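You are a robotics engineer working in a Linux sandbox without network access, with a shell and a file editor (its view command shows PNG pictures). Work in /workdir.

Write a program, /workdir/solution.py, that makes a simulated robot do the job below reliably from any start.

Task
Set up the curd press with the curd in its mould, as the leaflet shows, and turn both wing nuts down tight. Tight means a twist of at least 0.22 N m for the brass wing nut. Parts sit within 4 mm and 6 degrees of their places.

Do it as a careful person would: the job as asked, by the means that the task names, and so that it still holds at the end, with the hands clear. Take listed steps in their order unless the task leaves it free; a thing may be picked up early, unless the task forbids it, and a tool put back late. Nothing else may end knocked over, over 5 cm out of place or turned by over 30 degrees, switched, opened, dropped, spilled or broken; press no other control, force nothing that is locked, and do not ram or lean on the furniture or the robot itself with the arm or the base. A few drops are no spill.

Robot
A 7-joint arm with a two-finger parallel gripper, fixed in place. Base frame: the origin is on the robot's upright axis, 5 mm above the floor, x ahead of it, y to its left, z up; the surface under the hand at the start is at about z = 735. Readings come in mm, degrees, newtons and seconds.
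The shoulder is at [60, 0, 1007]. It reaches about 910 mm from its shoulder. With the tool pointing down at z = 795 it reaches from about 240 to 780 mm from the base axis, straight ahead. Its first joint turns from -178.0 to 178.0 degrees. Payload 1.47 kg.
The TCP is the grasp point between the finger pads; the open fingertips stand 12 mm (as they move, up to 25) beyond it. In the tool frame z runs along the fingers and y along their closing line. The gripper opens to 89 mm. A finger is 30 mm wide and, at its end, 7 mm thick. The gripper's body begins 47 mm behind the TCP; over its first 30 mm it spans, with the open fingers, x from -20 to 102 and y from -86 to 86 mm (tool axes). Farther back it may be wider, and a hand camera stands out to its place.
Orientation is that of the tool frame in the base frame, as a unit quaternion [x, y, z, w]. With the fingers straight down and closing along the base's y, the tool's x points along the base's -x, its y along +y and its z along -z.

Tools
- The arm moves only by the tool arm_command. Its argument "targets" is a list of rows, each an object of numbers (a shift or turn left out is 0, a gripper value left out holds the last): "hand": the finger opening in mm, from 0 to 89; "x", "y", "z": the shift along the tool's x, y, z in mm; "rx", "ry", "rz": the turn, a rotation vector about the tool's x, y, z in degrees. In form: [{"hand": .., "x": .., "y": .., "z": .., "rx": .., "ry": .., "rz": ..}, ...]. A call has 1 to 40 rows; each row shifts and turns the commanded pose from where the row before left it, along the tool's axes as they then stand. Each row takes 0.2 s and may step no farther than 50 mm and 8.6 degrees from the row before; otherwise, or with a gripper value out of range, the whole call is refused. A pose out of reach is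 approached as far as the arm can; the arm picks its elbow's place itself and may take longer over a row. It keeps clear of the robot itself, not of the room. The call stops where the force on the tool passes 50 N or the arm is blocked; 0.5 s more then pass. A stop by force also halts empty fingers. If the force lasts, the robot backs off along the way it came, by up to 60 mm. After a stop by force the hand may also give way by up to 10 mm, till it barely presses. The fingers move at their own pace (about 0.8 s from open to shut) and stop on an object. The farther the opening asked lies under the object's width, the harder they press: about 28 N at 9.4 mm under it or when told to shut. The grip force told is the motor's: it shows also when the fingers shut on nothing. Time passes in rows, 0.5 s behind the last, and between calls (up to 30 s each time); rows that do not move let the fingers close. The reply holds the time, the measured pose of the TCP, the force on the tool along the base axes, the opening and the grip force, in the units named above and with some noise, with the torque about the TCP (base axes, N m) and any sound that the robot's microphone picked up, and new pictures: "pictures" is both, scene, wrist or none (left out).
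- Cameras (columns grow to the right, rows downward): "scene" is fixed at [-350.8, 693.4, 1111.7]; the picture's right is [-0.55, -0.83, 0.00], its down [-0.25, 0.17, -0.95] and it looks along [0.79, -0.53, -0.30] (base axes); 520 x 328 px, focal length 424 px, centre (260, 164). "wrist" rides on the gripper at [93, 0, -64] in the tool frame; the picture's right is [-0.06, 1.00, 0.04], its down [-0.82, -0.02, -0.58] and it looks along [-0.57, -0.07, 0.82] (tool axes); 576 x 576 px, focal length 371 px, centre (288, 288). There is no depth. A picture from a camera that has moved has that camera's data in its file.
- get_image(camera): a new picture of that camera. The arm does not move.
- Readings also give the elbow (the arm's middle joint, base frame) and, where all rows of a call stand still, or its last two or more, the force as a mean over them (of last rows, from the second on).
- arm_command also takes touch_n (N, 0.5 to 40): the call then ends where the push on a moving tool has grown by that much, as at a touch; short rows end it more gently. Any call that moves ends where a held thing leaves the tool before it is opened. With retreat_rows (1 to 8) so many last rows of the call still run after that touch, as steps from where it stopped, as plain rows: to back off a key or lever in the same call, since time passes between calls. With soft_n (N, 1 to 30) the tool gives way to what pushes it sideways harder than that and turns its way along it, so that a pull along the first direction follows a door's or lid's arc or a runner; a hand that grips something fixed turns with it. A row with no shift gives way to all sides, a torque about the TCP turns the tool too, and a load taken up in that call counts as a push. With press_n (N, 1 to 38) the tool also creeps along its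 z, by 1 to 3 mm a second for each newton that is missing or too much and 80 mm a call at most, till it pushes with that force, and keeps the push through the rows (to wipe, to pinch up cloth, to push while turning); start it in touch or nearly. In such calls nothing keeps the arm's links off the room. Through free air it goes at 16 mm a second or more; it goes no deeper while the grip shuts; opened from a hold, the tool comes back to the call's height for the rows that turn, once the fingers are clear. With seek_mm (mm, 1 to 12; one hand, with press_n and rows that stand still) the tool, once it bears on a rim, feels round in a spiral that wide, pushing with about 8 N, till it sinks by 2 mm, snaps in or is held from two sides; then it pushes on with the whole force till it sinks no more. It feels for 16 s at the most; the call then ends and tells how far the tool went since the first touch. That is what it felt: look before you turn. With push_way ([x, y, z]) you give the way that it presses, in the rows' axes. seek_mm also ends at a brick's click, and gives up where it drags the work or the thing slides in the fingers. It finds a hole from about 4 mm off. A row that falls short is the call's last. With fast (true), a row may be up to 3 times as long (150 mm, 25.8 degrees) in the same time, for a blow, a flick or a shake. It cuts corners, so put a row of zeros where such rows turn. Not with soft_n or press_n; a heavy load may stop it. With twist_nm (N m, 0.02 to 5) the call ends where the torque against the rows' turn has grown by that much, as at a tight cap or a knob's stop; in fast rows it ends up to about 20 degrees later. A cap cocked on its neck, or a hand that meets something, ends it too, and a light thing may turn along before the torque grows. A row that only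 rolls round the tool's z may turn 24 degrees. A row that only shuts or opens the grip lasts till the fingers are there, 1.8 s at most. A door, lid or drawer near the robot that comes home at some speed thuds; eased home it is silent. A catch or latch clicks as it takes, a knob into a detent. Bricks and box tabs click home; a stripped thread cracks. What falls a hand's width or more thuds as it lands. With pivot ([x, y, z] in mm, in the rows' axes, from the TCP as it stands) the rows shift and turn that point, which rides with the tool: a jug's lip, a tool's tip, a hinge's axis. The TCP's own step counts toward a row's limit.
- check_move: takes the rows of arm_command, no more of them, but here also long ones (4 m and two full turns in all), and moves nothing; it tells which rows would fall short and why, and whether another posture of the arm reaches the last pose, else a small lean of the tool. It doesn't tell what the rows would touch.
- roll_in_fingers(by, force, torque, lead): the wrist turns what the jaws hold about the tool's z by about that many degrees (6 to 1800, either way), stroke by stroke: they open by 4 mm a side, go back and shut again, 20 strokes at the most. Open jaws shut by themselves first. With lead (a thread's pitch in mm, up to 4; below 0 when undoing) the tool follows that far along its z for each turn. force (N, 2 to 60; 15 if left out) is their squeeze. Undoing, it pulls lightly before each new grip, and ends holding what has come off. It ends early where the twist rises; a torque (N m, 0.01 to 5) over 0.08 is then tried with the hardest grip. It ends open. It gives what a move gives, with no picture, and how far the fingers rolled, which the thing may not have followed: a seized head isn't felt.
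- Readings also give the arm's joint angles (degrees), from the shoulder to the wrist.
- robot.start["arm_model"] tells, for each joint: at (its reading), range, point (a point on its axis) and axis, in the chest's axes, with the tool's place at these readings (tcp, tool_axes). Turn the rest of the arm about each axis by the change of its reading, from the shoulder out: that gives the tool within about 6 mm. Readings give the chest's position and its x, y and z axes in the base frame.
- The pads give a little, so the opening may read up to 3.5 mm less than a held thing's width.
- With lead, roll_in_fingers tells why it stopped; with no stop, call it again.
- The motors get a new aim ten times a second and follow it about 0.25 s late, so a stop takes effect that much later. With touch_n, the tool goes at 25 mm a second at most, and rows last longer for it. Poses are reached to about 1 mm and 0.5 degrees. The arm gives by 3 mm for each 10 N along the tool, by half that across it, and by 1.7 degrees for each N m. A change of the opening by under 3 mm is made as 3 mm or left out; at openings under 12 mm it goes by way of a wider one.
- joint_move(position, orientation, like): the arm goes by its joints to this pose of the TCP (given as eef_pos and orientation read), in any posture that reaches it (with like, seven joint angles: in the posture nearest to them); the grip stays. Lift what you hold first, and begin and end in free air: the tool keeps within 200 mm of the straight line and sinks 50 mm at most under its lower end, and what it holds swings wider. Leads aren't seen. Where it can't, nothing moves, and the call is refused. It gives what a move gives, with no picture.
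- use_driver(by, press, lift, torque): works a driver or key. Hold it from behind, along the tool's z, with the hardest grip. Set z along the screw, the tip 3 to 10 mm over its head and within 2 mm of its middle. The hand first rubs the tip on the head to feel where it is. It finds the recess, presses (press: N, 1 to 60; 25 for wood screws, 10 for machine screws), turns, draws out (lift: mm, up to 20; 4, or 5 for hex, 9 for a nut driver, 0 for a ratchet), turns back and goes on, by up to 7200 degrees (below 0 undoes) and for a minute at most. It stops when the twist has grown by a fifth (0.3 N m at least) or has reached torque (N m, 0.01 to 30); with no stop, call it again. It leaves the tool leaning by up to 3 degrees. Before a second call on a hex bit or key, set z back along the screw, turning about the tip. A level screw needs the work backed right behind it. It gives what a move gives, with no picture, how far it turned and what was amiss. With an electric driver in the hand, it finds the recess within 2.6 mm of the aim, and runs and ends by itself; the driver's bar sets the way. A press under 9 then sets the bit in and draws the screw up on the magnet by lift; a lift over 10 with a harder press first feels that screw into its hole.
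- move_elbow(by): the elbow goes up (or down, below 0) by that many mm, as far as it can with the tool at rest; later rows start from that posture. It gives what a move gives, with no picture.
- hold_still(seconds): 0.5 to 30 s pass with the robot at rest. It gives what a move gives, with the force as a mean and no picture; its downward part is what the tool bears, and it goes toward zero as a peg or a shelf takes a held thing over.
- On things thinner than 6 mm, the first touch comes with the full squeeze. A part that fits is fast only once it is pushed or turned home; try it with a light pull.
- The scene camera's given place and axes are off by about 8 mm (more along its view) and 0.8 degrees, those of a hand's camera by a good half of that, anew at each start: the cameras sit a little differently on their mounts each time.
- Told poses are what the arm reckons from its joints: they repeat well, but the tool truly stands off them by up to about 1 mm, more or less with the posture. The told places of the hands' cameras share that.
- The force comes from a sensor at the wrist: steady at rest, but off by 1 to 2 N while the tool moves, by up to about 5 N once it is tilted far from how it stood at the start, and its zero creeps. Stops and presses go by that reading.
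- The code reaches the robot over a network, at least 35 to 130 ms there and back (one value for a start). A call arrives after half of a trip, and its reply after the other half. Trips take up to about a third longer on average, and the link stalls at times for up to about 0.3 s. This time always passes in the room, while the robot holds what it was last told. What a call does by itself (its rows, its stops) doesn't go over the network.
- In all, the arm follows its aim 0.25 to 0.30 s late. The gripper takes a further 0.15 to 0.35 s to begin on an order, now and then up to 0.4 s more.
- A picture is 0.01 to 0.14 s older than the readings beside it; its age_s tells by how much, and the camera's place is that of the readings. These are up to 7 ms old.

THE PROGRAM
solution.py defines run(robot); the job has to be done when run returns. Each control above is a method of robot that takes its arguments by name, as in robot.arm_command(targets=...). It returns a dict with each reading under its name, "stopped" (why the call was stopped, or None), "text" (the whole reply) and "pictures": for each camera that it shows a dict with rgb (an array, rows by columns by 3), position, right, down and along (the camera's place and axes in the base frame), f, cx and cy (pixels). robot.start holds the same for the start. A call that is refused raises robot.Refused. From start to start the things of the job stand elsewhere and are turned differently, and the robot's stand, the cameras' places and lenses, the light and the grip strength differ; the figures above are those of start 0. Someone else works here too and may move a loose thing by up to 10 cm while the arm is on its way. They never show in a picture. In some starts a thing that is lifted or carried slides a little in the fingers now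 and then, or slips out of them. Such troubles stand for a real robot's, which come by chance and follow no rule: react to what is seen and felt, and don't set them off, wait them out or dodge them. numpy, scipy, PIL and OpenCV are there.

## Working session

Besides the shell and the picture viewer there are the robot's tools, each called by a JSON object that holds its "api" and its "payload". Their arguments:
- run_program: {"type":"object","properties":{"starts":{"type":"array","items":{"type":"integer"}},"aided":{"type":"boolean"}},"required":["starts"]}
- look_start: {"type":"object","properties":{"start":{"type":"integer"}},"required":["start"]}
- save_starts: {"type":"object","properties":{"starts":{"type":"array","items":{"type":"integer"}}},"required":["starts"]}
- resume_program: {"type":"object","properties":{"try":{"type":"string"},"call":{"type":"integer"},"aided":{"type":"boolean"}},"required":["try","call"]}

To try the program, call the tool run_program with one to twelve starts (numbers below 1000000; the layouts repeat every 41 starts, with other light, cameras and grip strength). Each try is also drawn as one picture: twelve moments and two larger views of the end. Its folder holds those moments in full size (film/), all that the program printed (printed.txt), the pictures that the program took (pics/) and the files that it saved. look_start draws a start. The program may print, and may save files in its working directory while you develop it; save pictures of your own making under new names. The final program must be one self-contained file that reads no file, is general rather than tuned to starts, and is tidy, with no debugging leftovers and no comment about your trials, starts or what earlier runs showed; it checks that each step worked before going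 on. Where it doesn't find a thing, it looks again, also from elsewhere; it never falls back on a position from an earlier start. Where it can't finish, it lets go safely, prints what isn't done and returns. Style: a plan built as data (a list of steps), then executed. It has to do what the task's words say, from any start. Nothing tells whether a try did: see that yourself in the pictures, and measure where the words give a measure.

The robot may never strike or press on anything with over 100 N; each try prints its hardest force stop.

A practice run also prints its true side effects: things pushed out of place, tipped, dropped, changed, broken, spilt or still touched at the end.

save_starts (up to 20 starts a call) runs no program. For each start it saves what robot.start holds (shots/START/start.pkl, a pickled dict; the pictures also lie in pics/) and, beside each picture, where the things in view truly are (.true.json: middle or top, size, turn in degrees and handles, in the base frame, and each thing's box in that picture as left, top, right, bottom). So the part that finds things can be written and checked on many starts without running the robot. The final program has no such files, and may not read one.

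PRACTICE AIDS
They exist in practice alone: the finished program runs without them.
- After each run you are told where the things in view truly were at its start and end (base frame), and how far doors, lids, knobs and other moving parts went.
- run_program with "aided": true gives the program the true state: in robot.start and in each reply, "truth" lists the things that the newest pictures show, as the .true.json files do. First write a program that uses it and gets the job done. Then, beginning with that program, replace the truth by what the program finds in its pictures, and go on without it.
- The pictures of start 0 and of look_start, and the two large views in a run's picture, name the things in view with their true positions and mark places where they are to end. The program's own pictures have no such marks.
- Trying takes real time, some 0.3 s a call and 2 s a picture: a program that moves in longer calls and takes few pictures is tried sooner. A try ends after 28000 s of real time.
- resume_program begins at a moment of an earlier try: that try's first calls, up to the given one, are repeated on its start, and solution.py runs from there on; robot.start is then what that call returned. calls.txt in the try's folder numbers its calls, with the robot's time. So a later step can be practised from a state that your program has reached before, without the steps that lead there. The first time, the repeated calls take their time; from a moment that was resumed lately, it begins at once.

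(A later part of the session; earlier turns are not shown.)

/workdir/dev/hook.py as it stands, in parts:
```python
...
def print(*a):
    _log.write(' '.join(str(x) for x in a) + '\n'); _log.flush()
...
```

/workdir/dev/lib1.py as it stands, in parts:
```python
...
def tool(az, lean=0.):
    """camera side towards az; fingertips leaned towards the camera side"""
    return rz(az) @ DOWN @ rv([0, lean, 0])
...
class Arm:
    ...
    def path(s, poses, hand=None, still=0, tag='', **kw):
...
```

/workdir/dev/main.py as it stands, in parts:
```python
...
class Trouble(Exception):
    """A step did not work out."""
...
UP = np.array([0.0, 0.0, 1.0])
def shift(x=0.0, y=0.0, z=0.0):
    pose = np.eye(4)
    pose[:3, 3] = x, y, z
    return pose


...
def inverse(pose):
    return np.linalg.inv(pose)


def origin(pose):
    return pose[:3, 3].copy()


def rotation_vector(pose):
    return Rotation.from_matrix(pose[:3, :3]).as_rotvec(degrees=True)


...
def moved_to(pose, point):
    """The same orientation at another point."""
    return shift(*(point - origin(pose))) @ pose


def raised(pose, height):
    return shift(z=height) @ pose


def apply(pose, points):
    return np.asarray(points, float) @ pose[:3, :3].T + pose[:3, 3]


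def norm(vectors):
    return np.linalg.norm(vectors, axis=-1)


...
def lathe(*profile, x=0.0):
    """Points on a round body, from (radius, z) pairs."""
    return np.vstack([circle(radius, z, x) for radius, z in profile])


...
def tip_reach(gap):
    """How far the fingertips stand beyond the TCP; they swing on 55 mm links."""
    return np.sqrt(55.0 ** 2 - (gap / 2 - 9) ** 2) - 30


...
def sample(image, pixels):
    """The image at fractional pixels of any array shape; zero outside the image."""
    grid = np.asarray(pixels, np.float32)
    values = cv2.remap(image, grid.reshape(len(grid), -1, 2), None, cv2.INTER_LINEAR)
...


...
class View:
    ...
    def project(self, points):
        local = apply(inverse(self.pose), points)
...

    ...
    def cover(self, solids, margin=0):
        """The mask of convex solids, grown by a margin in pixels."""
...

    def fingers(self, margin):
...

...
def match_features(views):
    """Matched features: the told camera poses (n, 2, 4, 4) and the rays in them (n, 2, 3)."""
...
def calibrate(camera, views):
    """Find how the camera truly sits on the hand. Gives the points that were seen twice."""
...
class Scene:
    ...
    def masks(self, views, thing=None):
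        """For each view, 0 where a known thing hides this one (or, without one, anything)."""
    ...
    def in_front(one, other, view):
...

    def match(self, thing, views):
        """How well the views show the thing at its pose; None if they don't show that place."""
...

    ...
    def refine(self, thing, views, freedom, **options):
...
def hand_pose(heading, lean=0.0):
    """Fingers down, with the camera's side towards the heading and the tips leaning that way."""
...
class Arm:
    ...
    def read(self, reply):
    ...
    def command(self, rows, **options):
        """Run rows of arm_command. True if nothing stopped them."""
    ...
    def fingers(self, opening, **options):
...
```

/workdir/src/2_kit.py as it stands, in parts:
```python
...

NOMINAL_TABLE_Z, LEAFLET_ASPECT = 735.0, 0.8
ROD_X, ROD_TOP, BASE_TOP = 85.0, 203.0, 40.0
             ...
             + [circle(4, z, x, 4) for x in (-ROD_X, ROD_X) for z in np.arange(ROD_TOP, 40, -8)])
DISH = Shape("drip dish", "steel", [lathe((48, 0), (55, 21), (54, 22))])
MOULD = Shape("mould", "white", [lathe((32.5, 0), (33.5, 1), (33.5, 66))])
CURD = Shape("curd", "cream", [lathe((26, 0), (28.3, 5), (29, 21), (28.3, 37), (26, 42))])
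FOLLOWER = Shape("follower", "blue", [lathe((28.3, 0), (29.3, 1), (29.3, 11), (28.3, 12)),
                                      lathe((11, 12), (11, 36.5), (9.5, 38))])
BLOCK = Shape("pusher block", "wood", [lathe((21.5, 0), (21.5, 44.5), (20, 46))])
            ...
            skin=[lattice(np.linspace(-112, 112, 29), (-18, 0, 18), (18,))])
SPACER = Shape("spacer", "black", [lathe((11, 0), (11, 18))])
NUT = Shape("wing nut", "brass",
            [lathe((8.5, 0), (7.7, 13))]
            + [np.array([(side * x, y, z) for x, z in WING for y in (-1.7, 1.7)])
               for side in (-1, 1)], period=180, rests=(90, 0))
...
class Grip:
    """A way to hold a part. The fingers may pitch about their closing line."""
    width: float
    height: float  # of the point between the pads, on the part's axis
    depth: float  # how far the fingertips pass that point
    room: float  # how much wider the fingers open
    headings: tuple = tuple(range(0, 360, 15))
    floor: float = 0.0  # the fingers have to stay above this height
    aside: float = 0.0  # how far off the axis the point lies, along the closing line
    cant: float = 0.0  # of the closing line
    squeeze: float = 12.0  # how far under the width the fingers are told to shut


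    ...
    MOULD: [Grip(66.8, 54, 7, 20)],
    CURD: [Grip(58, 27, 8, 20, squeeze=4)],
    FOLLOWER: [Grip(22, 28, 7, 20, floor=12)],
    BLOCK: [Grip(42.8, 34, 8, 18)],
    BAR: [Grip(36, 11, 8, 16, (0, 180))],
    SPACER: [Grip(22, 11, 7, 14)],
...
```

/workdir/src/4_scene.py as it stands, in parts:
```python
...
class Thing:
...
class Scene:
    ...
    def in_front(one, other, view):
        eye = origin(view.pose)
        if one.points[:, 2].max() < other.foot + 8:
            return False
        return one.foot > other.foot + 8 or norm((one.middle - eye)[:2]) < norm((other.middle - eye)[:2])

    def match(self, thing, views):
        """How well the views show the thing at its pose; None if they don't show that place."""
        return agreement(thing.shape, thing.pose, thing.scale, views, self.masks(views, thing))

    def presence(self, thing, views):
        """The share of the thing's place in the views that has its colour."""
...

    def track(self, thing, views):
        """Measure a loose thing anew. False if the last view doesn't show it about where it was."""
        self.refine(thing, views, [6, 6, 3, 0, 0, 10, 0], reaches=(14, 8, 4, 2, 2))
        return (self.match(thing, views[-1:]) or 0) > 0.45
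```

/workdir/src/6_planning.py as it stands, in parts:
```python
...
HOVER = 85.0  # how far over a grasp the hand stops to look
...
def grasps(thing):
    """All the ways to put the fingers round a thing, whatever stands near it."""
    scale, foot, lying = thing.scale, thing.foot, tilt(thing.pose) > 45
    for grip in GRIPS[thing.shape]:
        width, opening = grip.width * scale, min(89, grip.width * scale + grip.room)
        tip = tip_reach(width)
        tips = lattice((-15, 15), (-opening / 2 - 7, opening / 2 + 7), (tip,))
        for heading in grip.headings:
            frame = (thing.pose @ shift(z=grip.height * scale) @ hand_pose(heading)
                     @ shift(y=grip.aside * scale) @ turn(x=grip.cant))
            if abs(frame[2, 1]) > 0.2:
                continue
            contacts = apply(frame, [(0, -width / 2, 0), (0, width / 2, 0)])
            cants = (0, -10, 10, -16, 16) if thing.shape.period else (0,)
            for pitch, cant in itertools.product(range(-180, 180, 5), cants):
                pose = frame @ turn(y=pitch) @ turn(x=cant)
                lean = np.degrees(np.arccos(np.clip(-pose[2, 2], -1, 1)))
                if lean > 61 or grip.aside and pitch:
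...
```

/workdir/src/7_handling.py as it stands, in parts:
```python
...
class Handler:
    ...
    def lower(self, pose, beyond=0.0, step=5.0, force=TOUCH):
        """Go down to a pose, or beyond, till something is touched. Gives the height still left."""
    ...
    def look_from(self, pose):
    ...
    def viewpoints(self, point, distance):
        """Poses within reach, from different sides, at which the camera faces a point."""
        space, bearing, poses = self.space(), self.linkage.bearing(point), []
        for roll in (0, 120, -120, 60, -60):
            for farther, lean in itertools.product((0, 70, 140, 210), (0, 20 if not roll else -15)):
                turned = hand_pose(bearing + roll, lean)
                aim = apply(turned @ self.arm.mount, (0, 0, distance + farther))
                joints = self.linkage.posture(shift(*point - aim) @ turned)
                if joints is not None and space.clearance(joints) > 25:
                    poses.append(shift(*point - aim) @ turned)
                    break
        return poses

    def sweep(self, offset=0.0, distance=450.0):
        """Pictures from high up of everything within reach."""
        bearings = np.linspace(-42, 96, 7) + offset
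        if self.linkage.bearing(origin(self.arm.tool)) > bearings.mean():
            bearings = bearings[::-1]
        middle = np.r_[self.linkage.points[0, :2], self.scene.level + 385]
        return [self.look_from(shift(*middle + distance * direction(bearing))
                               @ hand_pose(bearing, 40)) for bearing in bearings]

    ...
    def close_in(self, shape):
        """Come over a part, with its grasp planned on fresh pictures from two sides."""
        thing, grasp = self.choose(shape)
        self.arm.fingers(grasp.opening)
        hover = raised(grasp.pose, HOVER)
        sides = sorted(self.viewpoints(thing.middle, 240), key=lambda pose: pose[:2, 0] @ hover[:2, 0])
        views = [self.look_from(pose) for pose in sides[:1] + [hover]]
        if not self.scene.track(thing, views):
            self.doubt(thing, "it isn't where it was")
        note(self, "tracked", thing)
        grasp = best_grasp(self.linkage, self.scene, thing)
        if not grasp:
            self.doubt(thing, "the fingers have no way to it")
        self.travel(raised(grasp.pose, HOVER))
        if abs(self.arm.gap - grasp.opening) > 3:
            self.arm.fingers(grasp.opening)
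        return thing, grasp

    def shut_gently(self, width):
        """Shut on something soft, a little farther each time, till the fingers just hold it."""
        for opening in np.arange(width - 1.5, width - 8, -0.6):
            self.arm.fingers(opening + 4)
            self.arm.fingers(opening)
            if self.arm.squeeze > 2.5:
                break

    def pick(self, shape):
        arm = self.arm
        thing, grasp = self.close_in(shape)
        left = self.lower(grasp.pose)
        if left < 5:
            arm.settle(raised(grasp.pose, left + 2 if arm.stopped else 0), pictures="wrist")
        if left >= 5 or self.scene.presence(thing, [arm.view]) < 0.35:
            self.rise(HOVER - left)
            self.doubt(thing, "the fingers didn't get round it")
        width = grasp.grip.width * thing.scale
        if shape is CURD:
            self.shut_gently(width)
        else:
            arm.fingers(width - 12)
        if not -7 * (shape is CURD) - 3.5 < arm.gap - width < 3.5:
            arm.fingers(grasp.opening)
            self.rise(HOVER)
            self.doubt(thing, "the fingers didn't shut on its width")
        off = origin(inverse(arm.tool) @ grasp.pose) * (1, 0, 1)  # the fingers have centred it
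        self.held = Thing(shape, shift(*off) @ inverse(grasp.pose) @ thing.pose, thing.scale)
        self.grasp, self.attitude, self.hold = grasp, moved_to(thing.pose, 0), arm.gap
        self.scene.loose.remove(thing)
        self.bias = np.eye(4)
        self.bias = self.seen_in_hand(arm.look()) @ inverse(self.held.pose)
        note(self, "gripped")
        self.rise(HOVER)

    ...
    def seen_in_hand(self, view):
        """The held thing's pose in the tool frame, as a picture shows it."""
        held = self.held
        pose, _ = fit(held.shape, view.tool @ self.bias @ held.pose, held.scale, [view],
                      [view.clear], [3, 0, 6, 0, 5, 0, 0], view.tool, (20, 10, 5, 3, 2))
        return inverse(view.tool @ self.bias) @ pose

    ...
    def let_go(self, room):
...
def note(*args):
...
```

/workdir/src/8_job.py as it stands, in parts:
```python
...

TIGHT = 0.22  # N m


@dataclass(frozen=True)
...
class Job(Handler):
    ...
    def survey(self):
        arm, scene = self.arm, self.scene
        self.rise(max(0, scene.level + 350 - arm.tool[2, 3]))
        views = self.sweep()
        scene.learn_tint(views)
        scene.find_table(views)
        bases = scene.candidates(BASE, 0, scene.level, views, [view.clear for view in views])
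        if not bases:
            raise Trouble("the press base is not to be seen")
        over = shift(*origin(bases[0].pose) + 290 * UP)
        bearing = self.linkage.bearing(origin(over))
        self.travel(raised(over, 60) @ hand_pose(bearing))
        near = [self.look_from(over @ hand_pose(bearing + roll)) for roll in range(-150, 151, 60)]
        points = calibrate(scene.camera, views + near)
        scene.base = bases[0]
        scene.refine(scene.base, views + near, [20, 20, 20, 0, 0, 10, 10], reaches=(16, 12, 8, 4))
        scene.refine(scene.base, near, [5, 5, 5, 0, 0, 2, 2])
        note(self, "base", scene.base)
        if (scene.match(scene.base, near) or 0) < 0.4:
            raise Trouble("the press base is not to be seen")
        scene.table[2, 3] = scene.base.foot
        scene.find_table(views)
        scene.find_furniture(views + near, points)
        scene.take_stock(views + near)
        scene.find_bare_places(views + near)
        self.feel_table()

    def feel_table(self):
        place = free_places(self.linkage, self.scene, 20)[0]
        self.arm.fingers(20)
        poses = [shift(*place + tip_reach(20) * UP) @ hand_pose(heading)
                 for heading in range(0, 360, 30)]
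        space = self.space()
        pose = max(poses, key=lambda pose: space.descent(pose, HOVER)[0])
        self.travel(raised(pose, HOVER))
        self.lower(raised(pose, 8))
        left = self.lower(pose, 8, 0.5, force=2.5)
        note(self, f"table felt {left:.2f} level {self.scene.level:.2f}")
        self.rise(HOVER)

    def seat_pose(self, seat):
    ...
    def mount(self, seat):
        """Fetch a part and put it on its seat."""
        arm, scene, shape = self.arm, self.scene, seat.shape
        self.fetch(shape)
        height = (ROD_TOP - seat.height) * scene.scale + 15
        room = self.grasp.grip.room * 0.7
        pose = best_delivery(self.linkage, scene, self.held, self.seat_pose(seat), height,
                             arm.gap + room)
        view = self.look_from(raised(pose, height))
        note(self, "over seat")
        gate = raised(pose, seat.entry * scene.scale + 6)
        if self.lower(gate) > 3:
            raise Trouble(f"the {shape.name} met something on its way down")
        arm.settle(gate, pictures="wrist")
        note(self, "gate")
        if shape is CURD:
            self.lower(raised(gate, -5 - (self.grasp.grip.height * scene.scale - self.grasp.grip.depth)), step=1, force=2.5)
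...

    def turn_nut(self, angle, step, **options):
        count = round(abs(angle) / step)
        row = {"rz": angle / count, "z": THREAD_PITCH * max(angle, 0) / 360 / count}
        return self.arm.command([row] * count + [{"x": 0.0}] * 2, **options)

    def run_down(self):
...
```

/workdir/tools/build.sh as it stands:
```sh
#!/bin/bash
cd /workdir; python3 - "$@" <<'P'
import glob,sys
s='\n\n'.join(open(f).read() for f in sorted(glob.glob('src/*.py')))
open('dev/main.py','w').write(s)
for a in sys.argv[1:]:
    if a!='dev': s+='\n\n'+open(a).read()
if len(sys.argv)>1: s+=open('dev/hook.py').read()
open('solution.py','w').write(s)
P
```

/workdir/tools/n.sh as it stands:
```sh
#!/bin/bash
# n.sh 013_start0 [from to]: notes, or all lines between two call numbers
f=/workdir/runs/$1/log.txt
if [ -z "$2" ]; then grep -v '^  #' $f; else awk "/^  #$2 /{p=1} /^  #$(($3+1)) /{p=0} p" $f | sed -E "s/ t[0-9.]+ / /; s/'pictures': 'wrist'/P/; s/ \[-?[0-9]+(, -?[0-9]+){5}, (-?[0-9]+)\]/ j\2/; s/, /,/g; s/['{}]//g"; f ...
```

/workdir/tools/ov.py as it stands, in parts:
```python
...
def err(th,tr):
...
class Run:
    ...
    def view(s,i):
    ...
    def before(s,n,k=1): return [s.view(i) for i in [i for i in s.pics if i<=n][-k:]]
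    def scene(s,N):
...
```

View /workdir/pics/a.png

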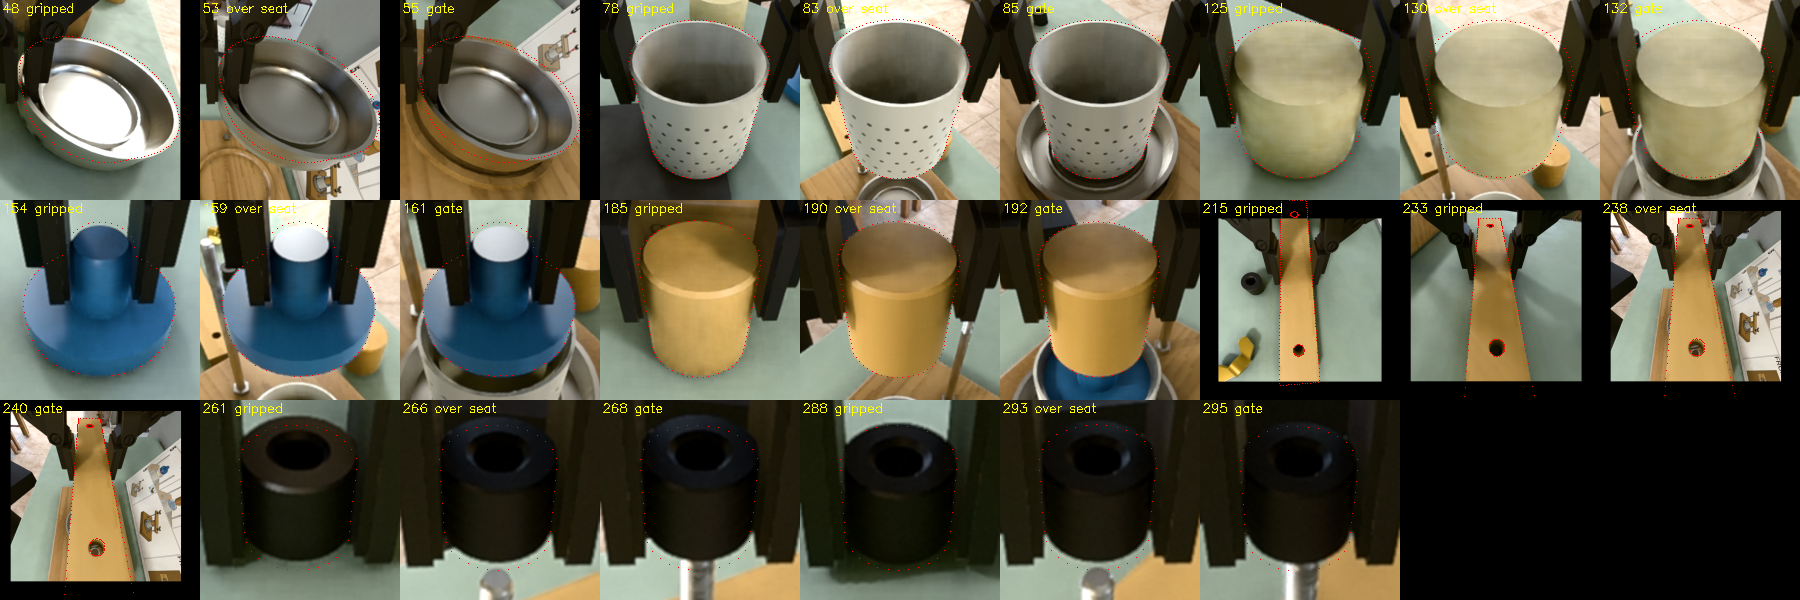

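```bash
cd /workdir; python3 tools/ov.py 013_start0 '#([0-9]{2}|1[0-9]{2}|2[0-5][0-9]) (tracked|fitted)' 2 180; cp pics/a.png pics/b.png; python3 tools/ov.py 013_start20 'base' 6 300; python3 -c "
import cv2,numpy as np
cv2.imwrite('pics/a.png',np.vstack([cv2.imread('pics/b.png'),cv2.imread('pics/a.png')]))"
```

```text
(no output)
```

View /workdir/pics/a.png

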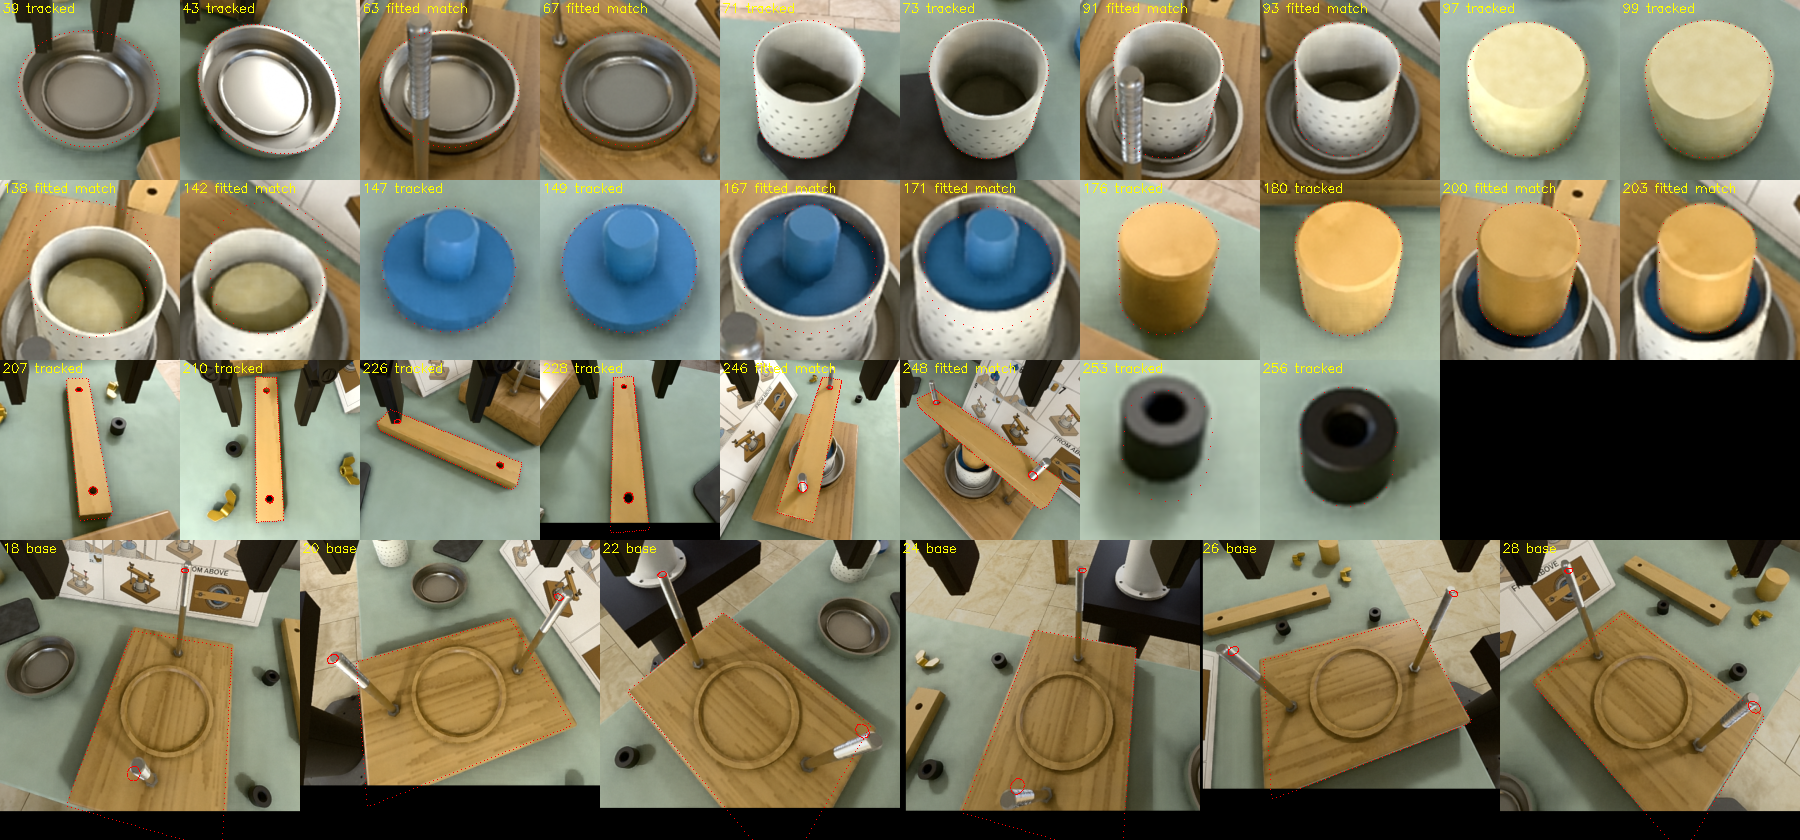

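```bash
cd /workdir && cat > /tmp/a.py <<'E'
import sys; sys.path[:0]=['/workdir/tools']
from ov import *
np.set_printoptions(precision=2)
C=pickle.load(open('dev/cal.pkl','rb')); c=C['runs/012_start20'][0]; print(origin(c),rotation_vector(c))
for name in ('013_start20','013_start0'):
    R=Run(name); V=R.before(28,13); c0=R.cam.correction; print(origin(c0),rotation_vector(c0))
    poses,rays=match_features(V); 
    def mis(c):
        t=poses@c; st=t[...,:3,3]; w=np.einsum("nkij,nkj->nki",t[...,:3,:3],rays); n=np.cross((st[:,1]-st[:,0])[:,None],w); return V[0].focal*(n[:,0]*w[:,1]).sum(1)/(norm(norm(n))+1e-6)
    for k in (np.eye(4),c0,c): print(len(poses),[(abs(mis(k))<l).sum() for l in (.3,1,3,12)])
    print([origin(inverse(v.tool)@v.told) for v in V[::3]],[R.calls[v.n][2]['pictures']['wrist'].get('age_s') for v in V[:3]])
E
python3 /tmp/a.py; tools/n.sh 013_start20 15 28 | cut -c1-50
```

```text
[-1.25 -2.41  0.58] [0.18 0.25 0.47]
[-1.56 -2.07  1.56] [0.23 0.25 0.45]
2535 [np.int64(261), np.int64(608), np.int64(907), np.int64(1101)]
2535 [np.int64(523), np.int64(781), np.int64(915), np.int64(1102)]
2535 [np.int64(437), np.int64(760), np.int64(918), np.int64(1102)]
[array([ 88.29,   2.39, -60.96]), array([ 88.29,   2.3 , -60.76]), array([ 88.35,   1.98, -61.04]), array([ 88.14,   2.35, -61.26]), array([ 88.49,   1.94, -61.07])] [0.032, 0.044, 0.042]
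[ 4.54 -3.39 -4.96] [ 0.13 -0.1  -0.11]
3624 [np.int64(115), np.int64(301), np.int64(1008), np.int64(1831)]
3624 [np.int64(1112), np.int64(1473), np.int64(1609), np.int64(1827)]
3624 [np.int64(142), np.int64(324), np.int64(1144), np.int64(1827)]
[array([ 92.85,   0.14, -64.84]), array([ 92.76,   0.06, -64.69]), array([ 93.04,  -0.34, -64.83]), array([ 92.86,  -0.22, -64.43]), array([ 93.16,  -0.11, -64.6 ])] [0.02, 0.03, 0.02]
 #15 a [12.9,447.5,1120.1] F [0.22,1.11,-0.1] Tz 0
 #16 j [405.1,-74.7,1085.1] F [0.0,-0.2,0.2] Tz 0.
 #17 j [405.6,-73.3,1025.3] F [0.2,-0.2,0.1] Tz 0.
 #18 a [405.7,-73.4,1025.6] F [0.05,0.01,0.12] Tz 
 #19 j [405.7,-74.0,1025.4] F [0.1,0.0,0.2] Tz 0.0
 #20 a [405.7,-74.0,1025.4] F [0.06,0.07,0.09] Tz 
 #21 j [405.5,-73.8,1025.4] F [0.1,0.3,0.1] Tz 0.0
 #22 a [405.5,-73.7,1025.4] F [0.08,0.24,0.03] Tz 
 #23 j [405.6,-73.7,1025.4] F [0.3,0.1,0.1] Tz 0.0
 #24 a [405.6,-73.7,1025.5] F [0.22,0.04,0.06] Tz 
 #25 j [405.7,-73.5,1025.4] F [0.2,0.0,-0.2] Tz 0.
 #26 a [405.6,-73.5,1025.3] F [0.2,0.09,-0.13] Tz 
 #27 j [405.5,-73.6,1025.3] F [0.0,0.1,0.0] Tz 0.0
 #28 a [405.5,-73.6,1025.3] F [0.06,0.08,-0.05] Tz
N#28 base press base [410.3 -79.4 766.6] foot 11.3
```

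```bash
cd /workdir && cat > /tmp/a.py <<'E'
import sys; sys.path[:0]=['/workdir/tools']
from ov import *
R=Run('013_start0'); N=[n for n in R.notes if n['n']==256][0]; S,th=R.scene(N); V=R.before(256,2)
for v,m in zip(V,S.masks(V,th)): print(sample(m,v.project(th.points)[None]).mean(),[(o.shape.name,int(v.cover(o.solids).mean()*100),apply(inverse(v.pose),o.points)[:,2].min().round()) for o in S.things if S.in_front(o,th,v)])
R=Run('013_start20'); N=R.notes[0]; V=R.before(28,13)
for reaches in ((16,12,8,4),(24,24,16,16,8,8,4,2),(32,24,16,8,4,2)):
    S,th=R.scene(N); th.pose=moved_to(th.pose,np.array([405,-74,735.])); th.scale=1
    S.refine(th,V,[20,20,20,0,0,10,10],reaches=reaches); print(err(th,V[-1].truth),th.scale,S.match(th,V))
E
python3 /tmp/a.py
```

```text
1.0 [('press base', 9, np.float64(47.0)), ('drip dish', 0, np.float64(82.0)), ('mould', 0, np.float64(56.0)), ('curd', 0, np.float64(39.0)), ('follower', 0, np.float64(55.0)), ('pusher block', 0, np.float64(33.0)), ('pressure bar', 6, np.float64(-34.0))]
1.0 [('drip dish', 2, np.float64(260.0)), ('mould', 2, np.float64(233.0)), ('curd', 0, np.float64(217.0)), ('follower', 0, np.float64(232.0)), ('pusher block', 0, np.float64(210.0)), ('pressure bar', 0, np.float64(142.0)), ('wing nut', 1, np.float64(141.0))]
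[-5.6  1.4 -5.7  0.2] 1.0130023132926302 0.4579362
[-0.2  0.6 -0.   0.1] 1.0243200776578376 0.8510807
[-0.2  0.6 -0.   0.1] 1.0243240571681889 0.8509627
```

```bash
cd /workdir && grep -v TRUE runs/011_start0/log.txt | tail -12 | cut -c1-420; grep -v TRUE runs/011_start0/log.txt | head -3 | cut -c1-500; tools/n.sh 013_start0 268 270
```

```text
hand 56 [512.3, 76.9, 948.3] F [-0.3, 0.0, 0.6] T [0.01, -0.04, -0.01] gap 55.6 0.0  [10, -1, 0, 121, 0, 59, 117] t 360.1 {'mean force': [-0.14, -0.27, 0.5]}
roll [513.0, 79.3, 948.0] F [-0.3, -0.7, 0.4] T [0.1, -0.04, -0.01] gap 55.6 0.1  [10, 0, 0, 121, 0, 59, -63] t 362.5 
hand 0 [512.9, 79.2, 948.4] F [0.5, -0.5, 0.1] T [0.05, -0.06, 0.01] gap 16.8 27.8  [10, 0, 0, 121, 0, 59, -63] t 364.4 {'mean force': [0.07, -0.36, 0.06]}
roll [512.3, 76.6, 947.8] F [-1.7, -3.8, 1.6] T [-0.1, 0.02, 0.03] gap 16.8 28.3  [8, -1, 1, 121, 0, 59, 116] t 366.8 
   NUT {'name': 'brass wing nut', 'centre': [513.0, 78.0, 932.0], 'size': [44.0, 17.0, 23.0], 'yaw': 70.0, 'tilt': 0, 'foot_top_z': [920.0, 943.0]}
hand 56 [512.8, 79.2, 947.8] F [0.0, -0.6, 0.7] T [0.1, -0.01, -0.01] gap 55.6 0.1  [8, 0, 1, 121, 0, 59, 117] t 368.6 {'mean force': [-0.27, -1.23, 0.81]}
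roll [512.3, 78.7, 947.8] F [-0.3, -0.2, 0.3] T [0.03, 0.0, 0.0] gap 55.6 0.2  [9, -1, 0, 121, 0, 59, -63] t 371.0 
hand 0 [512.7, 78.7, 947.5] F [-2.0, -0.1, 0.4] T [0.07, -0.01, 0.0] gap 16.8 27.6  [9, 0, 0, 121, 0, 59, -63] t 373.1 {'mean force': [-1.03, -0.11, 0.55]}
roll [512.4, 79.0, 946.9] F [-0.1, 0.5, 0.4] T [0.04, 0.02, -0.08] gap 16.8 27.8 stopped in row 9: the torque grew by the amount asked; the commanded pose is now the measured one [7, 0, 2, 121, 0, 59, 90] t 375.5 {'stopped in row 9': 'the torque grew by the amount asked; the commanded pose is now the measured one'}
   NUT {'name': 'brass wing nut', 'centre': [513.0, 78.0, 931.0], 'size': [44.0, 17.0, 23.0], 'yaw': -66.0, 'tilt': 0, 'foot_top_z': [920.0, 943.0]}
hand 56 [512.4, 79.0, 946.9] F [-0.1, -0.2, 0.3] T [0.03, -0.02, -0.02] gap 56.1 0.1  [7, 0, 2, 121, 0, 59, 90] t 377.5 {'mean force': [-0.14, 0.03, 0.3]}
   NUT {'name': 'brass wing nut', 'centre': [513.0, 78.0, 931.0], 'size': [44.0, 17.0, 23.0], 'yaw': -66.0, 'tilt': 0, 'foot_top_z': [920.0, 943.0]}
 err [ -0.5   0.9 -10.1] [ 0.4 -0.3  0.1] [512.8, 78.7, 957.5] F [0.7, 0.3, 0.9] T [0.08, 0.02, -0.01] gap 16.8 28.3 stopped in row 6: it sank and bears again, or is held from two sides; the commanded pose is now the measured one [98, -16, -82, 119, -18, 63, -49] t 273.5 {'mean force': [-1.05, 0.98, 3.63], 'the tool went since the first touch': [-0.8, 0.3, -9.5], 'stopped in row 6': 'it sank and bears again, or is held from two sides; the commanded pose is now the measured one'}
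   NUT {'name': 'brass wing nut', 'centre': [512.0, 78.0, 938.0], 'size': [44.0, 17.0, 23.0], 'yaw': -107.0, 'tilt': 0, 'foot_top_z': [927.0, 950.0]}
roll [512.1, 76.8, 956.7] F [-1.5, -4.6, 2.4] T [-0.05, 0.09, 0.03] gap 16.8 27.7  [70, -3, -60, 120, -2, 61, 119] t 276.0 
 #268 a [513.1,78.2,973.1] F [-0.2,-0.5,0.33] Tz -0.01 gap 22.1 27.6 j0 P 
N#268 gate held ERR [-1.8 -0.8 -4.] seen [0.3 -0. -0.4] -0.3
 #269 a [512.6,78.1,962.2] F [-0.8,-0.7,0.6] Tz -0.02 gap 22.1 27.7 j0 touch_n: 4.0 stopped in row 10: TOUCH 
N#269 caught 31.6 held ERR [-2.3 -0.9 -3.9]
 #270 a [511.2,77.5,921.7] F [-1.21,-0.63,1.92] Tz 0.0 gap 22.1 28.1 j0 press_n: 5,seek_mm: 3 stopped in row 5: it sank and bears again,or is held from two sides the tool went since the first touch: [-1.4,-0.5,-40.5]
N#270 left -8.9 held ERR [-1.8 -0.3 -3.4] truetilt 1
fit the spacer: the spacer didnt come to rest on its seat
== fit the spacer
```

```bash
cd /workdir && python3 - <<'E'
def sub(f,*pairs):
    s=open(f).read()
    for a,b in zip(pairs[::2],pairs[1::2]):
        assert a in s,(f,a); s=s.replace(a,b)
    open(f,'w').write(s)
open('tools/ed.py','w').write('''def sub(f,*pairs):
    f='/workdir/'+f; s=open(f).read()
    for a,b in zip(pairs[::2],pairs[1::2]):
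        assert a in s,(f,a); s=s.replace(a,b)
    open(f,'w').write(s)
def between(f,a,b,new):
    f='/workdir/'+f; s=open(f).read(); i=s.index(a); j=s.index(b,i+1) if b else len(s)
    open(f,'w').write(s[:i]+new+s[j:])
''')
import sys; sys.path.insert(0,'tools')
from ed import *
sub('src/2_kit.py','[lathe((48, 0), (55, 21), (54, 22))])','[lathe((30, 0), (55, 21), (54.5, 22))])  # its wall mirrors',
'''    cant: float = 0.0  # of the closing line
    squeeze: float = 12.0  # how far under the width the fingers are told to shut
''','''    along: float = 0.0  # and how far along the part's x
    cant: float = 0.0  # of the closing line
''',", squeeze=4","","[Grip(36, 11, 8, 16, (0, 180))]","[Grip(36, 11, 8, 16, (0, 180), along=along) for along in (0, -35, 35)]",
"(11, 36.5), (9.5, 38)","(11, 35), (9, 38)","[lathe((11, 0), (11, 18))]","[lathe((10.3, 0), (11, 1), (11, 17), (10.3, 18))]")
sub('src/6_planning.py',"shift(z=grip.height * scale) @ hand_pose(heading)\n                     @ ","shift(grip.along * scale, 0, grip.height * scale)\n                     @ hand_pose(heading) @ ")
between('src/4_scene.py',"        eye = origin(view.pose)","    def match(",'''        if abs(one.foot - other.foot) > 8 or norm((one.middle - other.middle)[:2]) < 15:
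            return one.foot > other.foot
        eye = origin(view.pose)
        return norm((one.middle - eye)[:2]) < norm((other.middle - eye)[:2])

''')
between('src/4_scene.py',"    def track(",None,'''    def track(self, thing, views):
        """Measure a loose thing anew. False if the last view doesn't show it about where it was."""
        supports = self.level + self.scale * np.array([0, SLATE_TOP, BASE_TOP])
        for rise, reaches in ((3, (20, 14, 8, 4, 2)), (0, (4, 2, 2))):
            misses = supports - thing.foot
            thing.pose = raised(thing.pose, misses[abs(misses).argmin()])
            self.refine(thing, views, [6, 6, rise, 0, 0, 10, 0], reaches=reaches)
        return (self.match(thing, views[-1:]) or 0) > 0.45
''')
sub('src/2_kit.py',"NOMINAL_TABLE_Z, LEAFLET_ASPECT = 735.0, 0.8","NOMINAL_TABLE_Z, SLATE_TOP, LEAFLET_ASPECT = 735.0, 6.0, 0.8")
sub('src/7_handling.py','''        hover = raised(grasp.pose, HOVER)
        sides = sorted(self.viewpoints(thing.middle, 240), key=lambda pose: pose[:2, 0] @ hover[:2, 0])
        views = [self.look_from(pose) for pose in sides[:1] + [hover]]
''','''        hover = raised(grasp.pose, HOVER)
        views = [self.look_from(pose) for pose in self.opposite(thing.middle, hover) + [hover]]
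''','''    def sweep(self''','''    def opposite(self, point, pose):
        """A list with the viewpoint, if any, that faces a point most unlike the given pose."""
        sight = (pose @ self.arm.mount)[:3, 2]
        return sorted(self.viewpoints(point, 220),
                      key=lambda other: (other @ self.arm.mount)[:3, 2] @ sight)[:1]

    def sweep(self''',"(0, 0, distance + farther))","np.array([0, -0.15, 1]) * (distance + farther))",
"[3, 0, 6, 0, 5, 0, 0]","[0, 0, 6, 0, 5, 0, 0]")
between('src/7_handling.py',"        for opening in np.arange(width - 1.5","    def pick(",'''        for under in (-4, 2.5, 6, 9.5):
            self.arm.fingers(width - under)
            if self.arm.squeeze > 1.8:
                break

''')
between('src/8_job.py',"        over = shift(*origin(bases[0]","        scene.table[2, 3] = scene.base.foot",'''        scene.base = bases[0]
        near = self.circle_base()
        points = calibrate(scene.camera, views + near)
        scene.refine(scene.base, views + near, [20, 20, 20, 0, 0, 10, 10], reaches=WIDE_SEARCH)
        scene.refine(scene.base, near, [5, 5, 5, 0, 0, 2, 2])
        note(self, "base", scene.base)
        if (scene.match(scene.base, near) or 0) < 0.55:
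            raise Trouble("the press base is not to be seen")
''')
sub('src/8_job.py','''    def feel_table(self):''','''    def circle_base(self):
        """Pictures of the base from all round, with the wrist alone turning."""
        over = shift(*origin(self.scene.base.pose) + 300 * UP)
        bearing = self.linkage.bearing(origin(over))
        return [self.look_from(over @ hand_pose(bearing + roll)) for roll in range(-150, 151, 60)]

    def feel_table(self):''',"TIGHT = 0.22  # N m\n","TIGHT = 0.22  # N m\nWIDE_SEARCH = (32, 32, 24, 24, 16, 16, 8, 4)\n",
'''level {self.scene.level:.2f}")
''','''level {self.scene.level:.2f}")
        self.scene.table[2, 3] += left
''',"        arm, scene = self.arm, self.scene\n        self.rise(max","        arm, scene = self.arm, self.scene\n        scene.base = None\n        self.rise(max")
between('src/8_job.py',"        if shape is CURD:\n            self.lower","    def turn_nut(",'''        thing = Thing(shape, pose @ self.held.pose, scene.scale)
        if shape is CURD:  # the fingers don't fit into the mould: it slides the rest of the way
            pose = raised(pose, seat.entry * scene.scale + 3 - self.held.pose[2, 3] + tip_reach(arm.gap))
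        left = self.lower(pose, 0 if shape in (CURD, SPACER) else 5, 1.5, 3)
        if left > 3 and shape is not CURD:
            note(self, f"caught {left:.1f}")
            arm.command([{"x": 0.0}] * 5, press_n=5, seek_mm=3)
            left = arm.tool[2, 3] - pose[2, 3]
        note(self, f"left {left:.1f}")
        if abs(left) > (10 if shape is SPACER else 3):
            raise Trouble(f"the {shape.name} didn't come to rest on its seat")
        if shape is NUT:
            self.run_down()
            thing.pose = arm.tool @ self.held.pose
        self.let_go(room)
        self.rise(hover[2, 3] - arm.tool[2, 3])
        scene.fitted.append(thing)
        arm.fingers(89, pictures="wrist")
        views = [arm.view] + [self.look_from(pose) for pose in self.opposite(thing.middle, arm.tool)]
        scene.refine(thing, views, [3, 3, 3, 0, 0, 10 * bool(shape.period), 0])
        note(self, f"fitted match {scene.match(thing, views)} {scene.presence(thing, views)}", thing)

''')
sub('src/8_job.py',"        view = self.look_from(raised(pose, height))","        hover = raised(pose, height)\n        view = self.look_from(hover)")
E
bash tools/build.sh dev
```

```text
(no output)
```

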